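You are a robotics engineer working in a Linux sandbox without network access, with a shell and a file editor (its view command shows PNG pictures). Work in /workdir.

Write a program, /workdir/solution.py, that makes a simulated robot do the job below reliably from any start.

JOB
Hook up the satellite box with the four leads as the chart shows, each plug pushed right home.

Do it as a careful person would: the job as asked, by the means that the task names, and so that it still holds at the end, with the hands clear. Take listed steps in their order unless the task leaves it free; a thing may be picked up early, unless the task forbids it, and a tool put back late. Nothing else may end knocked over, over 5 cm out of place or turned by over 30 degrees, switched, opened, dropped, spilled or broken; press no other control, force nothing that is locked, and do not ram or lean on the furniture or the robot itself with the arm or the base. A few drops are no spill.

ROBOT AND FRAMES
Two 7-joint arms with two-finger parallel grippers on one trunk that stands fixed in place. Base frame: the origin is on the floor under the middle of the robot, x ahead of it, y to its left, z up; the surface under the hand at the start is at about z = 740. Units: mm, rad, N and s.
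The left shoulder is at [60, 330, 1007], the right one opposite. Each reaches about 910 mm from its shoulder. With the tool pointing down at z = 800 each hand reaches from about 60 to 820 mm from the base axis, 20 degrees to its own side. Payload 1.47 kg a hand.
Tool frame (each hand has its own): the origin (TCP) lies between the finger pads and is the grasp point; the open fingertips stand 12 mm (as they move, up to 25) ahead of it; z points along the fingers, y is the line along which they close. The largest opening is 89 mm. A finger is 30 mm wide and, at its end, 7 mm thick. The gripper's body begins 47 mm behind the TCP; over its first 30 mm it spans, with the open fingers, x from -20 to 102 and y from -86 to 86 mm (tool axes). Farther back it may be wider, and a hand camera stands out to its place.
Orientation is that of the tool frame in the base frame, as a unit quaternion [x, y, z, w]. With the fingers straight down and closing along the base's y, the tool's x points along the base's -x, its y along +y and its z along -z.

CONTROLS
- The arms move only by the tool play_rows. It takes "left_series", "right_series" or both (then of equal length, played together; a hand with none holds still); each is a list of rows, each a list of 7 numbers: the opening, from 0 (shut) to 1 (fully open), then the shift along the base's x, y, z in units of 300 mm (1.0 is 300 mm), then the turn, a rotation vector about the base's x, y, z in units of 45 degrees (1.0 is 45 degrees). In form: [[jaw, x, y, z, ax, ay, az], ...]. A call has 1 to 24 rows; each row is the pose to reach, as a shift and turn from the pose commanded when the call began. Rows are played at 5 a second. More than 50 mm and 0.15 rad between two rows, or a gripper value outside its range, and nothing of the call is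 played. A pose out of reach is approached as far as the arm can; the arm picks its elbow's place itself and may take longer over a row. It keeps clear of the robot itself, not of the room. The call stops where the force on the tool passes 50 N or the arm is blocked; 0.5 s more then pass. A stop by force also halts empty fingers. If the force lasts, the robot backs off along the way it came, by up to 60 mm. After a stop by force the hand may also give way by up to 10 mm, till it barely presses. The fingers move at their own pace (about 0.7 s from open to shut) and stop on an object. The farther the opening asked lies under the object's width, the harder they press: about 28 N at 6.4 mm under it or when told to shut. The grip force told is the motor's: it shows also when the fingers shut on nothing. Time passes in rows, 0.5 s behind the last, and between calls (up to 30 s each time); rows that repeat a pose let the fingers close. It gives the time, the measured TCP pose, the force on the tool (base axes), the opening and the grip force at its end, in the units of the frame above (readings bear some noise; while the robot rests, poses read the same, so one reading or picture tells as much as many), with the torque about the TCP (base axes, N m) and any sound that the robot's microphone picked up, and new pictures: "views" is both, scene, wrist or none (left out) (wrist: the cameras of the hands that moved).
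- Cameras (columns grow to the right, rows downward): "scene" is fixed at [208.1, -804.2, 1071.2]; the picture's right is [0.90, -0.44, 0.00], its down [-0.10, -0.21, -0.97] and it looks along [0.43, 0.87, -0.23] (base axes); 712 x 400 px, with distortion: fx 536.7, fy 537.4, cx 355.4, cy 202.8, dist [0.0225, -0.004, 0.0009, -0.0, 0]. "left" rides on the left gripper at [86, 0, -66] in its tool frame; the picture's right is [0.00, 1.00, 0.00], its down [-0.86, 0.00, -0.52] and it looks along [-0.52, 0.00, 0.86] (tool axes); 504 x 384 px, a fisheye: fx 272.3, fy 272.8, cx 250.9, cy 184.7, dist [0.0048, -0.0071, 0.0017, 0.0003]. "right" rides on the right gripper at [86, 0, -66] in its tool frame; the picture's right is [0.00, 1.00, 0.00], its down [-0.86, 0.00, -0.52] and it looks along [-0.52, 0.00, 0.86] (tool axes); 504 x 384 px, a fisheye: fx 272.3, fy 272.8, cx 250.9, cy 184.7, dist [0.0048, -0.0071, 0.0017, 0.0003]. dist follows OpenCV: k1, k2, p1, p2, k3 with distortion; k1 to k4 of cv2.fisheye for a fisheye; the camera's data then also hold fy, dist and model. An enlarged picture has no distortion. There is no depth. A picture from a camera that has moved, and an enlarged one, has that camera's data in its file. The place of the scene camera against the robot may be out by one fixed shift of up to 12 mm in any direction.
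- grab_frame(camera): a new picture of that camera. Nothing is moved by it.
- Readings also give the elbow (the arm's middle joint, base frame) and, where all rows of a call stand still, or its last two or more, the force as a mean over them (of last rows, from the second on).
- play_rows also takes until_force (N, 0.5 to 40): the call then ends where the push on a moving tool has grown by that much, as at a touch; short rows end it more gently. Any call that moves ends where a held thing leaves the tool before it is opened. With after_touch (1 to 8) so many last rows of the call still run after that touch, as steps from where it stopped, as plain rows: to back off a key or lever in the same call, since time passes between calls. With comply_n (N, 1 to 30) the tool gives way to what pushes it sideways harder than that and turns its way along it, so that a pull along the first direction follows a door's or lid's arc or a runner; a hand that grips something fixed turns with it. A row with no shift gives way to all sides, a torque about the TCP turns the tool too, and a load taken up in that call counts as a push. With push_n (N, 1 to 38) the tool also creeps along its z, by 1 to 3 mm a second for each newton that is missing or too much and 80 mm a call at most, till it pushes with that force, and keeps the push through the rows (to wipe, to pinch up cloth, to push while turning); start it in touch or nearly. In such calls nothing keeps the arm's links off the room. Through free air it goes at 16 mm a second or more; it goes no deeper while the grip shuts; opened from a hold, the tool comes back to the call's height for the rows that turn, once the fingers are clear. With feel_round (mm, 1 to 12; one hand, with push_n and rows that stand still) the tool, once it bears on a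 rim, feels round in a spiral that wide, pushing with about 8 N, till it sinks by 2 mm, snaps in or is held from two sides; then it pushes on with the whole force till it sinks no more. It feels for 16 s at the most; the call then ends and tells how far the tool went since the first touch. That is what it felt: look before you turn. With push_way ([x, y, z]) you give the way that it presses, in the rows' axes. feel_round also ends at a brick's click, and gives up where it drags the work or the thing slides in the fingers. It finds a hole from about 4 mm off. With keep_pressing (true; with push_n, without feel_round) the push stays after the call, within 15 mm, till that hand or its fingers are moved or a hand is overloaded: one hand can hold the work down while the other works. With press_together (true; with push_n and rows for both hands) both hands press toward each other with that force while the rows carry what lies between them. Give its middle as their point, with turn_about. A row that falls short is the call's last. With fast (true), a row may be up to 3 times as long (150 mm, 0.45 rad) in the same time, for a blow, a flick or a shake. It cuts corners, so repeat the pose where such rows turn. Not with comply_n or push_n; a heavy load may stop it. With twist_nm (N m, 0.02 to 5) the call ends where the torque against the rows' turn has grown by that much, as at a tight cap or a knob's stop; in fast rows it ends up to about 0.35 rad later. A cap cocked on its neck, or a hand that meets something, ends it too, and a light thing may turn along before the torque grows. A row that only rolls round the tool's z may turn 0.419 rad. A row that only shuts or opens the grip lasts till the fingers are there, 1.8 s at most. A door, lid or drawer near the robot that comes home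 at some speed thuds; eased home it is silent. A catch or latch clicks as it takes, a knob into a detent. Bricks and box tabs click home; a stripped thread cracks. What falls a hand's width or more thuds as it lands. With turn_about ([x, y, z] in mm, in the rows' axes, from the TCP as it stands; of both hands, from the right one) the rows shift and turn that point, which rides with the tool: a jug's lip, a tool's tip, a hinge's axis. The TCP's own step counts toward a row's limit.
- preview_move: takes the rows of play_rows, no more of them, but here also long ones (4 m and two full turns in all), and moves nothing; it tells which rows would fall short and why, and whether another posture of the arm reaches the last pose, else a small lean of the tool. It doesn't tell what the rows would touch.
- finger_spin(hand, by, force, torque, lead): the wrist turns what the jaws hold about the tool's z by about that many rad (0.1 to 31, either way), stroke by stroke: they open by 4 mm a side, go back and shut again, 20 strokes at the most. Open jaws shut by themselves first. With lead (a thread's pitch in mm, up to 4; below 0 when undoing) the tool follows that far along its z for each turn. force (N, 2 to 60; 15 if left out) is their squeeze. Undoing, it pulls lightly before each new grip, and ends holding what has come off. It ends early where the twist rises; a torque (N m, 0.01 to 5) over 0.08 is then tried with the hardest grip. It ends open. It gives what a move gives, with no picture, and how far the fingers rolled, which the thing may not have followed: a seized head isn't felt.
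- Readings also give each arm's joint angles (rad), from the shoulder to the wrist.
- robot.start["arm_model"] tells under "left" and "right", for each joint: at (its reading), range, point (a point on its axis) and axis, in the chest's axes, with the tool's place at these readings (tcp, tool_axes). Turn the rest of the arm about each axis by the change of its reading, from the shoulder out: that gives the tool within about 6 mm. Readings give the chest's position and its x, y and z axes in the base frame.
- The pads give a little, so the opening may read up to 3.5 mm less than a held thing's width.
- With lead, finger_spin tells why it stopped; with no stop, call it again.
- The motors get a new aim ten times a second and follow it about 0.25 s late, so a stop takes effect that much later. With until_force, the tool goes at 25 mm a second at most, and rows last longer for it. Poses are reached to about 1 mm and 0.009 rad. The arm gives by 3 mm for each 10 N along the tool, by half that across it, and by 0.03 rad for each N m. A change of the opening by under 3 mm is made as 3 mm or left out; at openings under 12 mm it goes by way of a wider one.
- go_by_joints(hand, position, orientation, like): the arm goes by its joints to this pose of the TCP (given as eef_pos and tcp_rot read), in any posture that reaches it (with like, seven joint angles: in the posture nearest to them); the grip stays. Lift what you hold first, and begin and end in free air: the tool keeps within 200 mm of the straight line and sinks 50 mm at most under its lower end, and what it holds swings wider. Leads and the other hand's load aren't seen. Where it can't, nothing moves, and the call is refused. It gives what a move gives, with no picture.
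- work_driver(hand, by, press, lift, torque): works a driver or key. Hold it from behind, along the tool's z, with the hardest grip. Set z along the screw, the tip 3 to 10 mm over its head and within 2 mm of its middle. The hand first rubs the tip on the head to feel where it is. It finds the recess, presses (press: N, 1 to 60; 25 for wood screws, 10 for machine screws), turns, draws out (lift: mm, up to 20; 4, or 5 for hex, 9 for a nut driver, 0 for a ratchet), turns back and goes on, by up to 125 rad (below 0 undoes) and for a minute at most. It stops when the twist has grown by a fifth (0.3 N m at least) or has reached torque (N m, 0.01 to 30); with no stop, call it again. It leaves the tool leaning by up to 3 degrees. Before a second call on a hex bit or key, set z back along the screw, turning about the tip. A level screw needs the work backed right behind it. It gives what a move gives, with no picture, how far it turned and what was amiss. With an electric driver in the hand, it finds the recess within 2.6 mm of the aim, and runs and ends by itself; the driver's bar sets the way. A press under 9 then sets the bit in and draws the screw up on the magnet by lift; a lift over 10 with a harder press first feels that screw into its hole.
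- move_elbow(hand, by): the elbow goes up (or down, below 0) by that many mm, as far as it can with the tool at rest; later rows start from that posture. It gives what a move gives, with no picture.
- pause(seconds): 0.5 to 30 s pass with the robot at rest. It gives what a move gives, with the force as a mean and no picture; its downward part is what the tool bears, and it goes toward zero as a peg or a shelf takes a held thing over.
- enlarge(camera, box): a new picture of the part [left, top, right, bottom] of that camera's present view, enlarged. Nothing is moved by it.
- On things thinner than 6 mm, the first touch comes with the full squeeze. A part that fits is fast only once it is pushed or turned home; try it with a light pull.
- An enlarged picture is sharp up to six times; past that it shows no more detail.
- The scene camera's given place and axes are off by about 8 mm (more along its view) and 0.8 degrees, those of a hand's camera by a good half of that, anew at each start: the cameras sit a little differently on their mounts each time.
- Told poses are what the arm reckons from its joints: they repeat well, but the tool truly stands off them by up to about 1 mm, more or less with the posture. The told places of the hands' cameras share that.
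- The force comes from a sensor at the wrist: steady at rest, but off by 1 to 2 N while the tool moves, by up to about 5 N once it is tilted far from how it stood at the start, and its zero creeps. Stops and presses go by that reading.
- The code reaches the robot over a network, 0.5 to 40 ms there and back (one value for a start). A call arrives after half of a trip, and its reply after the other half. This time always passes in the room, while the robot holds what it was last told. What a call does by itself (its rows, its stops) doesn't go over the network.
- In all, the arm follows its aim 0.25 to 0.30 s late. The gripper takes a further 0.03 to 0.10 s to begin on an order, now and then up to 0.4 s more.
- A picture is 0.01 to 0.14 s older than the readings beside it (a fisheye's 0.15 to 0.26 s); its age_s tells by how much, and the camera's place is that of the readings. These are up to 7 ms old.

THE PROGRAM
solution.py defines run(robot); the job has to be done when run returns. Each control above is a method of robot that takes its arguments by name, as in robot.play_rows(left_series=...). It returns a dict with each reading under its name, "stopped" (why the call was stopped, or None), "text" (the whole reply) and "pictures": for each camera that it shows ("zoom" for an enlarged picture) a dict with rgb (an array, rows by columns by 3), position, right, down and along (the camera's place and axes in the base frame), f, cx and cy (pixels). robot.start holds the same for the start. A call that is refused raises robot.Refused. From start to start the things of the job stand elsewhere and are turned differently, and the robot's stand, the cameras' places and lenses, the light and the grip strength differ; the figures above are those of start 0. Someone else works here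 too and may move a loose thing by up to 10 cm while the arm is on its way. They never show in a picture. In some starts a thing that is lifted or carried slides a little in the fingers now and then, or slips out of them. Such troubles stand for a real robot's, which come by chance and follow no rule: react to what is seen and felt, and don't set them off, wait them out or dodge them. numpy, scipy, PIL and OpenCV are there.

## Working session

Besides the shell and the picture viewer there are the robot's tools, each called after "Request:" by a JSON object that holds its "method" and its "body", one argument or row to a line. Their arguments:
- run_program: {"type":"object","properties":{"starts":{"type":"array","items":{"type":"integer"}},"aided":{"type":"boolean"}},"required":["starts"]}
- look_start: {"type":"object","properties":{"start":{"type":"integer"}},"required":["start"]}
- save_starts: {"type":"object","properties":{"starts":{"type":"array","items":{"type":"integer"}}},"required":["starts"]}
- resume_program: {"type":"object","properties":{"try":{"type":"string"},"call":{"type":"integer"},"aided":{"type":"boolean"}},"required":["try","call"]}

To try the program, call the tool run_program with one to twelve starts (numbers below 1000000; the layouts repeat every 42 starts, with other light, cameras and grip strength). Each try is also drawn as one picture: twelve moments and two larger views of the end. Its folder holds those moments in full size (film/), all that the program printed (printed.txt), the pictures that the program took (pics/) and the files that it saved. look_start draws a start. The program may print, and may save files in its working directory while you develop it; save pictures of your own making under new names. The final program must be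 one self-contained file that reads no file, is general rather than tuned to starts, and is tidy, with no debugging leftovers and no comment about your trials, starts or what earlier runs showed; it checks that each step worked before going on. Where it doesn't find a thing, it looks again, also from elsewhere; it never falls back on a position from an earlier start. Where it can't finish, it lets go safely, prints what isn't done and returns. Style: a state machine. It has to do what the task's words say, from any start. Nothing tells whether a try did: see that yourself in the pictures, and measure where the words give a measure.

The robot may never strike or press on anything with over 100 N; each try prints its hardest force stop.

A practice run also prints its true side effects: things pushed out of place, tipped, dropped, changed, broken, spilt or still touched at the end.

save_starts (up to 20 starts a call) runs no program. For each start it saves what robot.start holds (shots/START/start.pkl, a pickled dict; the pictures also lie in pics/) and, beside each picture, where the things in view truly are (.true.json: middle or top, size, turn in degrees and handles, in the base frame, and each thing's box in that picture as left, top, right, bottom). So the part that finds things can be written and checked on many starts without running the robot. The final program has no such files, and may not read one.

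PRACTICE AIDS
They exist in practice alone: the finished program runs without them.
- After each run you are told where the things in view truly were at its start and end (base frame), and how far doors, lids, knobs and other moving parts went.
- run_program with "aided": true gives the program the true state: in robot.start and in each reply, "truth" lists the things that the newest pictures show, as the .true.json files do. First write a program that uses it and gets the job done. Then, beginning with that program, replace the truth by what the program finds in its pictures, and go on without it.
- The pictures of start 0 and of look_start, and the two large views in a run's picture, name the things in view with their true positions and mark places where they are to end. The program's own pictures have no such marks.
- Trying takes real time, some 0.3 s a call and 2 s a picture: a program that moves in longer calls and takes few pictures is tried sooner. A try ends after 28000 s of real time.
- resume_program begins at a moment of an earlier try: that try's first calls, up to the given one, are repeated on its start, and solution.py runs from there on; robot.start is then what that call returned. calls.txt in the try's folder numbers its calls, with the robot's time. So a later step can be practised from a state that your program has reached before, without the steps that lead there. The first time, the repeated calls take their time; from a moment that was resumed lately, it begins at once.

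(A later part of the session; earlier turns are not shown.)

Request:
{"method": "run_program", "body": {
  "starts": [213,224,230,246,219,237,239,211,226,241,247,251]
}}

```text
start 213: the program ran to its end; ended at 727 s after 584 calls; force stops 0; side effects: none; picture: runs/029_start213/film.png
truly, at the start (base frame, mm): red lead middle [395.0, 207.0, 742.0]; red plug middle [536.0, 333.0, 746.0], turned -98.0 degrees; red plug middle [494.0, 46.0, 746.0], turned -98.0 degrees; white lead middle [446.0, 155.0, 743.0]; white plug middle [518.0, 245.0, 747.0], turned -83.0 degrees; white plug middle [538.0, 86.0, 747.0], turned -83.0 degrees; yellow lead middle [476.0, -154.0, 743.0]; yellow plug middle [570.0, -88.0, 746.0], turned -99.0 degrees; yellow plug middle [545.0, -246.0, 746.0], turned -99.0 degrees; green lead middle [382.0, -132.0, 742.0]; green plug middle [555.0, -3.0, 746.0], turned -108.0 degrees; green plug middle [449.0, -337.0, 746.0], turned -108.0 degrees; portable television middle [736.0, -262.0, 835.0], turned -92.0 degrees; satellite box middle [719.0, 18.0, 772.0], turned -82.0 degrees
truly, at the end (base frame, mm): red lead middle [507.0, 164.0, 753.0]; red plug middle [620.0, 317.0, 776.0], turned -90.0 degrees; red plug middle [630.0, 30.0, 776.0], turned -81.0 degrees; white lead middle [534.0, 190.0, 762.0]; white plug middle [619.0, 263.0, 776.0], turned -90.0 degrees; white plug middle [615.0, 125.0, 776.0], turned -81.0 degrees; yellow lead middle [561.0, -174.0, 761.0]; yellow plug middle [652.0, -114.0, 776.0], turned -82.0 degrees; yellow plug middle [642.0, -229.0, 776.0], turned -91.0 degrees; green lead middle [532.0, -247.0, 752.0]; green plug middle [647.0, -65.0, 776.0], turned -81.0 degrees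; green plug middle [672.0, -427.0, 776.0], turned -96.0 degrees

start 224: the program ran to its end; ended at 750 s after 598 calls; force stops 0; side effects: none; picture: runs/029_start224/film.png
truly, at the start (base frame, mm): red lead middle [395.0, 191.0, 737.0]; red plug middle [568.0, 266.0, 747.0], turned -115.0 degrees; red plug middle [439.0, 9.0, 747.0], turned -117.0 degrees; white lead middle [535.0, 274.0, 743.0]; white plug middle [617.0, 355.0, 747.0], turned -90.0 degrees; white plug middle [618.0, 195.0, 747.0], turned -89.0 degrees; yellow lead middle [455.0, -88.0, 747.0]; yellow plug middle [506.0, 18.0, 746.0], turned -71.0 degrees; yellow plug middle [557.0, -133.0, 746.0], turned -71.0 degrees; green lead middle [423.0, -196.0, 742.0]; green plug middle [552.0, -22.0, 746.0], turned -91.0 degrees; green plug middle [548.0, -372.0, 746.0], turned -91.0 degrees; portable television middle [752.0, -208.0, 835.0], turned -95.0 degrees
truly, at the end (base frame, mm): red lead middle [549.0, 225.0, 753.0]; red plug middle [670.0, 367.0, 776.0], turned -90.0 degrees; red plug middle [672.0, 88.0, 776.0], turned -91.0 degrees; white lead middle [585.0, 248.0, 760.0]; white plug middle [669.0, 313.0, 776.0], turned -89.0 degrees; white plug middle [673.0, 184.0, 776.0], turned -91.0 degrees; yellow lead middle [579.0, -111.0, 766.0]; yellow plug middle [669.0, -58.0, 776.0], turned -92.0 degrees; yellow plug middle [661.0, -167.0, 776.0], turned -96.0 degrees; green lead middle [541.0, -184.0, 751.0]; green plug middle [672.0, -8.0, 776.0], turned -91.0 degrees; green plug middle [659.0, -372.0, 776.0], turned -93.0 degrees; speaker middle [742.0, -375.0, 780.0], turned -93.0 degrees

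start 230: the program ran to its end; ended at 781 s after 618 calls; force stops 0; side effects: none; picture: runs/029_start230/film.png
truly, at the start (base frame, mm): red lead middle [423.0, 205.0, 742.0]; red plug middle [568.0, 332.0, 746.0], turned -99.0 degrees; red plug middle [521.0, 54.0, 746.0], turned -97.0 degrees; white lead middle [441.0, 64.0, 744.0]; white plug middle [503.0, 160.0, 747.0], turned -77.0 degrees; white plug middle [539.0, 4.0, 747.0], turned -77.0 degrees; yellow lead middle [412.0, -209.0, 743.0]; yellow plug middle [490.0, -124.0, 746.0], turned -86.0 degrees; yellow plug middle [500.0, -284.0, 746.0], turned -86.0 degrees; green lead middle [320.0, -207.0, 712.0]; green plug middle [439.0, -37.0, 748.0], turned -89.0 degrees; green plug middle [434.0, -381.0, 748.0], turned -92.0 degrees; satellite box middle [705.0, 22.0, 772.0], turned -79.0 degrees
truly, at the end (base frame, mm): red lead middle [499.0, 165.0, 752.0]; red plug middle [620.0, 317.0, 776.0], turned -90.0 degrees; red plug middle [614.0, 30.0, 776.0], turned -79.0 degrees; white lead middle [525.0, 191.0, 762.0]; white plug middle [619.0, 263.0, 776.0], turned -90.0 degrees; white plug middle [595.0, 124.0, 776.0], turned -79.0 degrees; yellow lead middle [563.0, -172.0, 760.0]; yellow plug middle [643.0, -113.0, 776.0], turned -79.0 degrees; yellow plug middle [656.0, -215.0, 776.0], turned -91.0 degrees; green lead middle [490.0, -238.0, 752.0]; green plug middle [635.0, -64.0, 776.0], turned -79.0 degrees; green plug middle [605.0, -417.0, 776.0], turned -95.0 degrees; speaker middle [688.0, -424.0, 780.0], turned -95.0 degrees

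start 246: the program ran to its end; ended at 748 s after 581 calls; force stops 0; side effects: none; picture: runs/029_start246/film.png
truly, at the start (base frame, mm): red lead middle [387.0, 312.0, 742.0]; red plug middle [490.0, 471.0, 746.0], turned -83.0 degrees; red plug middle [524.0, 183.0, 746.0], turned -83.0 degrees; white lead middle [409.0, 329.0, 743.0]; white plug middle [513.0, 379.0, 747.0], turned -108.0 degrees; white plug middle [463.0, 227.0, 747.0], turned -108.0 degrees; yellow lead middle [459.0, -19.0, 743.0]; yellow plug middle [532.0, 70.0, 746.0], turned -84.0 degrees; yellow plug middle [550.0, -89.0, 746.0], turned -84.0 degrees; green lead middle [325.0, -69.0, 713.0]; green plug middle [437.0, 106.0, 748.0], turned -86.0 degrees; green plug middle [448.0, -237.0, 748.0], turned -90.0 degrees; portable television middle [725.0, -147.0, 835.0], turned -95.0 degrees; speaker middle [673.0, -318.0, 780.0], turned -91.0 degrees; satellite box middle [700.0, 128.0, 772.0], turned -78.0 degrees
truly, at the end (base frame, mm): red lead middle [496.0, 267.0, 752.0]; red plug middle [620.0, 417.0, 776.0], turned -90.0 degrees; red plug middle [609.0, 136.0, 776.0], turned -78.0 degrees; white lead middle [522.0, 294.0, 762.0]; white plug middle [619.0, 363.0, 776.0], turned -90.0 degrees; white plug middle [589.0, 230.0, 776.0], turned -78.0 degrees; yellow lead middle [556.0, -61.0, 759.0]; yellow plug middle [639.0, -6.0, 776.0], turned -79.0 degrees; yellow plug middle [646.0, -106.0, 776.0], turned -96.0 degrees; green lead middle [483.0, -137.0, 752.0]; green plug middle [631.0, 43.0, 776.0], turned -78.0 degrees; green plug middle [591.0, -316.0, 776.0], turned -91.0 degrees; speaker middle [674.0, -318.0, 780.0], turned -91.0 degrees

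start 219: the program ran to its end; ended at 828 s after 649 calls; force stops 0; side effects: none; picture: runs/029_start219/film.png
truly, at the start (base frame, mm): red lead middle [289.0, 273.0, 743.0]; red plug middle [407.0, 425.0, 746.0], turned -89.0 degrees; red plug middle [413.0, 137.0, 746.0], turned -85.0 degrees; white lead middle [297.0, 191.0, 743.0]; white plug middle [394.0, 257.0, 747.0], turned -98.0 degrees; white plug middle [365.0, 102.0, 747.0], turned -96.0 degrees; yellow lead middle [382.0, -217.0, 743.0]; yellow plug middle [430.0, -112.0, 746.0], turned -69.0 degrees; yellow plug middle [489.0, -261.0, 746.0], turned -69.0 degrees; green lead middle [270.0, -67.0, 738.0]; green plug middle [456.0, 63.0, 746.0], turned -113.0 degrees; green plug middle [322.0, -260.0, 746.0], turned -113.0 degrees; satellite box middle [598.0, 107.0, 772.0], turned -90.0 degrees; portable television middle [634.0, -163.0, 835.0], turned -95.0 degrees
truly, at the end (base frame, mm): red lead middle [396.0, 280.0, 752.0]; red plug middle [520.0, 417.0, 776.0], turned -90.0 degrees; red plug middle [515.0, 136.0, 776.0], turned -91.0 degrees; white lead middle [434.0, 298.0, 760.0]; white plug middle [520.0, 363.0, 776.0], turned -90.0 degrees; white plug middle [517.0, 232.0, 775.0], turned -91.0 degrees; yellow lead middle [448.0, -70.0, 761.0]; yellow plug middle [511.0, -9.0, 776.0], turned -92.0 degrees; yellow plug middle [555.0, -123.0, 776.0], turned -95.0 degrees; green lead middle [422.0, -153.0, 753.0]; green plug middle [515.0, 40.0, 776.0], turned -91.0 degrees; green plug middle [574.0, -326.0, 776.0], turned -100.0 degrees; speaker middle [655.0, -340.0, 780.0], turned -100.0 degrees; portable television middle [648.0, -165.0, 835.0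], turned -98.0 degrees

start 237: the program ran to its end; ended at 778 s after 612 calls; force stops 0; side effects: none; picture: runs/029_start237/film.png
truly, at the start (base frame, mm): red lead middle [373.0, 285.0, 726.0]; red plug middle [526.0, 389.0, 746.0], turned -106.0 degrees; red plug middle [444.0, 110.0, 747.0], turned -106.0 degrees; white lead middle [500.0, 259.0, 743.0]; white plug middle [596.0, 323.0, 747.0], turned -100.0 degrees; white plug middle [568.0, 165.0, 747.0], turned -100.0 degrees; yellow lead middle [436.0, -63.0, 744.0]; yellow plug middle [521.0, 28.0, 747.0], turned -79.0 degrees; yellow plug middle [516.0, -136.0, 747.0], turned -83.0 degrees; green lead middle [495.0, -55.0, 742.0]; green plug middle [615.0, 125.0, 746.0], turned -88.0 degrees; green plug middle [627.0, -225.0, 746.0], turned -88.0 degrees; portable television middle [753.0, -94.0, 835.0], turned -91.0 degrees; satellite box middle [758.0, 178.0, 772.0], turned -80.0 degrees
truly, at the end (base frame, mm): red lead middle [550.0, 320.0, 753.0]; red plug middle [670.0, 467.0, 776.0], turned -90.0 degrees; red plug middle [669.0, 191.0, 776.0], turned -81.0 degrees; white lead middle [578.0, 346.0, 762.0]; white plug middle [669.0, 413.0, 776.0], turned -90.0 degrees; white plug middle [653.0, 285.0, 776.0], turned -81.0 degrees; yellow lead middle [589.0, -5.0, 761.0]; yellow plug middle [691.0, 47.0, 776.0], turned -82.0 degrees; yellow plug middle [658.0, -62.0, 776.0], turned -90.0 degrees; green lead middle [602.0, -67.0, 752.0]; green plug middle [686.0, 96.0, 776.0], turned -81.0 degrees; green plug middle [781.0, -241.0, 776.0], turned -116.0 degrees

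start 239: the program ran to its end; ended at 806 s after 651 calls; force stops 0; side effects: none; picture: runs/029_start239/film.png
truly, at the start (base frame, mm): red lead middle [299.0, 168.0, 743.0]; red plug middle [422.0, 313.0, 746.0], turned -91.0 degrees; red plug middle [413.0, 27.0, 747.0], turned -81.0 degrees; white lead middle [380.0, 209.0, 743.0]; white plug middle [486.0, 253.0, 747.0], turned -112.0 degrees; white plug middle [427.0, 104.0, 747.0], turned -112.0 degrees; yellow lead middle [381.0, -224.0, 743.0]; yellow plug middle [474.0, -156.0, 746.0], turned -98.0 degrees; yellow plug middle [452.0, -315.0, 746.0], turned -98.0 degrees; green lead middle [261.0, -140.0, 740.0]; green plug middle [446.0, -21.0, 746.0], turned -111.0 degrees; green plug middle [314.0, -346.0, 746.0], turned -112.0 degrees; portable television middle [614.0, -249.0, 835.0], turned -90.0 degrees; satellite box middle [633.0, 11.0, 772.0], turned -87.0 degrees; speaker middle [640.0, -450.0, 780.0], turned -104.0 degrees; hook-up chart middle [821.0, 38.0, 909.0], turned -90.0 degrees
truly, at the end (base frame, mm): red lead middle [413.0, 170.0, 752.0]; red plug middle [520.0, 317.0, 776.0], turned -90.0 degrees; red plug middle [547.0, 33.0, 776.0], turned -87.0 degrees; white lead middle [447.0, 191.0, 761.0]; white plug middle [520.0, 263.0, 776.0], turned -90.0 degrees; white plug middle [542.0, 129.0, 776.0], turned -87.0 degrees; yellow lead middle [457.0, -161.0, 761.0]; yellow plug middle [554.0, -112.0, 776.0], turned -88.0 degrees; yellow plug middle [531.0, -217.0, 776.0], turned -90.0 degrees; green lead middle [435.0, -239.0, 751.0]; green plug middle [554.0, -62.0, 776.0], turned -87.0 degrees; green plug middle [562.0, -430.0, 776.0], turned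 -104.0 degrees; speaker middle [643.0, -451.0, 780.0], turned -104.0 degrees; portable television middle [627.0, -251.0, 835.0], turned -93.0 degrees

start 211: the program ran to its end; ended at 803 s after 641 calls; force stops 0; side effects: none; picture: runs/029_start211/film.png
truly, at the start (base frame, mm): red lead middle [436.0, 250.0, 743.0]; red plug middle [591.0, 357.0, 746.0], turned -106.0 degrees; red plug middle [513.0, 77.0, 747.0], turned -106.0 degrees; white lead middle [455.0, 119.0, 743.0]; white plug middle [539.0, 198.0, 747.0], turned -91.0 degrees; white plug middle [536.0, 38.0, 747.0], turned -91.0 degrees; yellow lead middle [343.0, -225.0, 743.0]; yellow plug middle [443.0, -168.0, 746.0], turned -104.0 degrees; yellow plug middle [404.0, -323.0, 746.0], turned -104.0 degrees; green lead middle [279.0, -290.0, 724.0]; green plug middle [356.0, -90.0, 746.0], turned -76.0 degrees; green plug middle [442.0, -429.0, 746.0], turned -78.0 degrees; satellite box middle [686.0, -39.0, 772.0], turned -91.0 degrees; portable television middle [672.0, -309.0, 835.0], turned -93.0 degrees; speaker middle [635.0, -474.0, 780.0], turned -86.0 degrees
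truly, at the end (base frame, mm): red lead middle [463.0, 126.0, 753.0]; red plug middle [570.0, 267.0, 776.0], turned -90.0 degrees; red plug middle [598.0, -14.0, 776.0], turned -90.0 degrees; white lead middle [499.0, 143.0, 761.0]; white plug middle [569.0, 213.0, 776.0], turned -90.0 degrees; white plug middle [598.0, 82.0, 776.0], turned -90.0 degrees; yellow lead middle [503.0, -211.0, 761.0]; yellow plug middle [598.0, -159.0, 776.0], turned -91.0 degrees; yellow plug middle [580.0, -274.0, 776.0], turned -93.0 degrees; green lead middle [457.0, -292.0, 751.0]; green plug middle [600.0, -110.0, 776.0], turned -90.0 degrees; green plug middle [556.0, -480.0, 776.0], turned -86.0 degrees; speaker middle [639.0, -474.0, 780.0], turned -86.0 degrees; portable television middle [675.0, -309.0, 835.0], turned -93.0 degrees

start 226: the program ran to its end; ended at 773 s after 618 calls; force stops 0; side effects: none; picture: runs/029_start226/film.png
truly, at the start (base frame, mm): red lead middle [449.0, 150.0, 743.0]; red plug middle [559.0, 311.0, 746.0], turned -82.0 degrees; red plug middle [600.0, 23.0, 746.0], turned -82.0 degrees; white lead middle [436.0, 94.0, 743.0]; white plug middle [524.0, 169.0, 747.0], turned -94.0 degrees; white plug middle [514.0, 9.0, 747.0], turned -94.0 degrees; yellow lead middle [510.0, -172.0, 743.0]; yellow plug middle [613.0, -121.0, 746.0], turned -108.0 degrees; yellow plug middle [564.0, -273.0, 746.0], turned -108.0 degrees; green lead middle [483.0, -217.0, 742.0]; green plug middle [585.0, -27.0, 746.0], turned -82.0 degrees; green plug middle [631.0, -374.0, 746.0], turned -82.0 degrees
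truly, at the end (base frame, mm): red lead middle [535.0, 169.0, 753.0]; red plug middle [670.0, 317.0, 776.0], turned -90.0 degrees; red plug middle [658.0, 28.0, 776.0], turned -84.0 degrees; white lead middle [575.0, 193.0, 762.0]; white plug middle [670.0, 263.0, 776.0], turned -90.0 degrees; white plug middle [647.0, 123.0, 776.0], turned -84.0 degrees; yellow lead middle [595.0, -178.0, 761.0]; yellow plug middle [673.0, -117.0, 776.0], turned -85.0 degrees; yellow plug middle [687.0, -226.0, 776.0], turned -90.0 degrees; green lead middle [596.0, -240.0, 751.0]; green plug middle [670.0, -67.0, 776.0], turned -84.0 degrees; green plug middle [774.0, -428.0, 775.0], turned -118.0 degrees

start 241: the program ran to its end; ended at 747 s after 596 calls; force stops 0; side effects: none; picture: runs/029_start241/film.png
truly, at the start (base frame, mm): red lead middle [474.0, 256.0, 742.0]; red plug middle [612.0, 384.0, 746.0], turned -97.0 degrees; red plug middle [574.0, 96.0, 746.0], turned -97.0 degrees; white lead middle [539.0, 175.0, 743.0]; white plug middle [595.0, 270.0, 747.0], turned -72.0 degrees; white plug middle [644.0, 118.0, 747.0], turned -72.0 degrees; yellow lead middle [523.0, -259.0, 743.0]; yellow plug middle [604.0, -177.0, 746.0], turned -88.0 degrees; yellow plug middle [608.0, -337.0, 746.0], turned -88.0 degrees; green lead middle [517.0, -248.0, 742.0]; green plug middle [647.0, -76.0, 746.0], turned -91.0 degrees; green plug middle [640.0, -426.0, 746.0], turned -91.0 degrees
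truly, at the end (base frame, mm): red lead middle [559.0, 178.0, 753.0]; red plug middle [670.0, 317.0, 776.0], turned -90.0 degrees; red plug middle [691.0, 40.0, 776.0], turned -90.0 degrees; white lead middle [595.0, 203.0, 761.0]; white plug middle [669.0, 263.0, 776.0], turned -90.0 degrees; white plug middle [691.0, 136.0, 776.0], turned -90.0 degrees; yellow lead middle [608.0, -161.0, 761.0]; yellow plug middle [690.0, -106.0, 776.0], turned -91.0 degrees; yellow plug middle [698.0, -211.0, 776.0], turned -88.0 degrees; green lead middle [576.0, -231.0, 751.0]; green plug middle [693.0, -56.0, 776.0], turned -90.0 degrees; green plug middle [714.0, -415.0, 775.0], turned -97.0 degrees

start 247: the program ran to its end; ended at 861 s after 690 calls; force stops 0; side effects: none; picture: runs/029_start247/film.png
truly, at the start (base frame, mm): red lead middle [337.0, 177.0, 743.0]; red plug middle [460.0, 322.0, 746.0], turned -91.0 degrees; red plug middle [457.0, 32.0, 746.0], turned -92.0 degrees; white lead middle [366.0, 78.0, 743.0]; white plug middle [482.0, 93.0, 747.0], turned -126.0 degrees; white plug middle [384.0, -34.0, 747.0], turned -124.0 degrees; yellow lead middle [416.0, -115.0, 743.0]; yellow plug middle [518.0, -61.0, 746.0], turned -106.0 degrees; yellow plug middle [473.0, -214.0, 746.0], turned -106.0 degrees; green lead middle [400.0, -312.0, 743.0]; green plug middle [503.0, -123.0, 746.0], turned -82.0 degrees; green plug middle [550.0, -465.0, 746.0], turned -80.0 degrees; satellite box middle [670.0, -30.0, 772.0], turned -83.0 degrees; portable television middle [670.0, -295.0, 835.0], turned -93.0 degrees; hook-up chart middle [879.0, -9.0, 909.0], turned -89.0 degrees; speaker middle [699.0, -486.0, 780.0], turned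 -100.0 degrees
truly, at the end (base frame, mm): red lead middle [457.0, 120.0, 752.0]; red plug middle [570.0, 267.0, 776.0], turned -90.0 degrees; red plug middle [582.0, -17.0, 776.0], turned -82.0 degrees; white lead middle [485.0, 141.0, 762.0]; white plug middle [569.0, 213.0, 776.0], turned -90.0 degrees; white plug middle [568.0, 78.0, 776.0], turned -82.0 degrees; yellow lead middle [510.0, -204.0, 759.0]; yellow plug middle [601.0, -161.0, 776.0], turned -83.0 degrees; yellow plug middle [590.0, -258.0, 776.0], turned -93.0 degrees; green lead middle [492.0, -294.0, 751.0]; green plug middle [597.0, -111.0, 775.0], turned -83.0 degrees; green plug middle [641.0, -476.0, 776.0], turned -100.0 degrees; portable television middle [684.0, -298.0, 835.0], turned -96.0 degrees; speaker middle [723.0, -491.0, 780.0], turned -100.0 degrees

start 251: the program ran to its end; ended at 714 s after 566 calls; force stops 0; side effects: none; picture: runs/029_start251/film.png
truly, at the start (base frame, mm): red lead middle [394.0, 195.0, 734.0]; red plug middle [509.0, 344.0, 746.0], turned -88.0 degrees; red plug middle [518.0, 54.0, 746.0], turned -88.0 degrees; white lead middle [494.0, 278.0, 743.0]; white plug middle [613.0, 297.0, 747.0], turned -128.0 degrees; white plug middle [515.0, 171.0, 747.0], turned -128.0 degrees; yellow lead middle [519.0, -92.0, 743.0]; yellow plug middle [619.0, -34.0, 746.0], turned -104.0 degrees; yellow plug middle [580.0, -189.0, 746.0], turned -104.0 degrees; green lead middle [413.0, -171.0, 739.0]; green plug middle [549.0, -3.0, 746.0], turned -93.0 degrees; green plug middle [531.0, -352.0, 746.0], turned -93.0 degrees; satellite box middle [754.0, 52.0, 772.0], turned -92.0 degrees
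truly, at the end (base frame, mm): red lead middle [548.0, 228.0, 752.0]; red plug middle [670.0, 367.0, 776.0], turned -90.0 degrees; red plug middle [668.0, 82.0, 776.0], turned -92.0 degrees; white lead middle [586.0, 238.0, 761.0]; white plug middle [670.0, 313.0, 776.0], turned -90.0 degrees; white plug middle [671.0, 178.0, 776.0], turned -92.0 degrees; yellow lead middle [586.0, -119.0, 761.0]; yellow plug middle [662.0, -64.0, 776.0], turned -93.0 degrees; yellow plug middle [681.0, -174.0, 776.0], turned -94.0 degrees; green lead middle [574.0, -200.0, 751.0]; green plug middle [666.0, -14.0, 776.0], turned -92.0 degrees; green plug middle [725.0, -384.0, 775.0], turned -91.0 degrees
```

```bash
cd /workdir && for d in runs/029_*; do echo "== $d"; cat $d/printed.txt | head -20; done
```

```text
== runs/029_start211
== runs/029_start213
== runs/029_start219
== runs/029_start224
== runs/029_start226
== runs/029_start230
== runs/029_start237
== runs/029_start239
== runs/029_start241
== runs/029_start246
== runs/029_start247
== runs/029_start251
```

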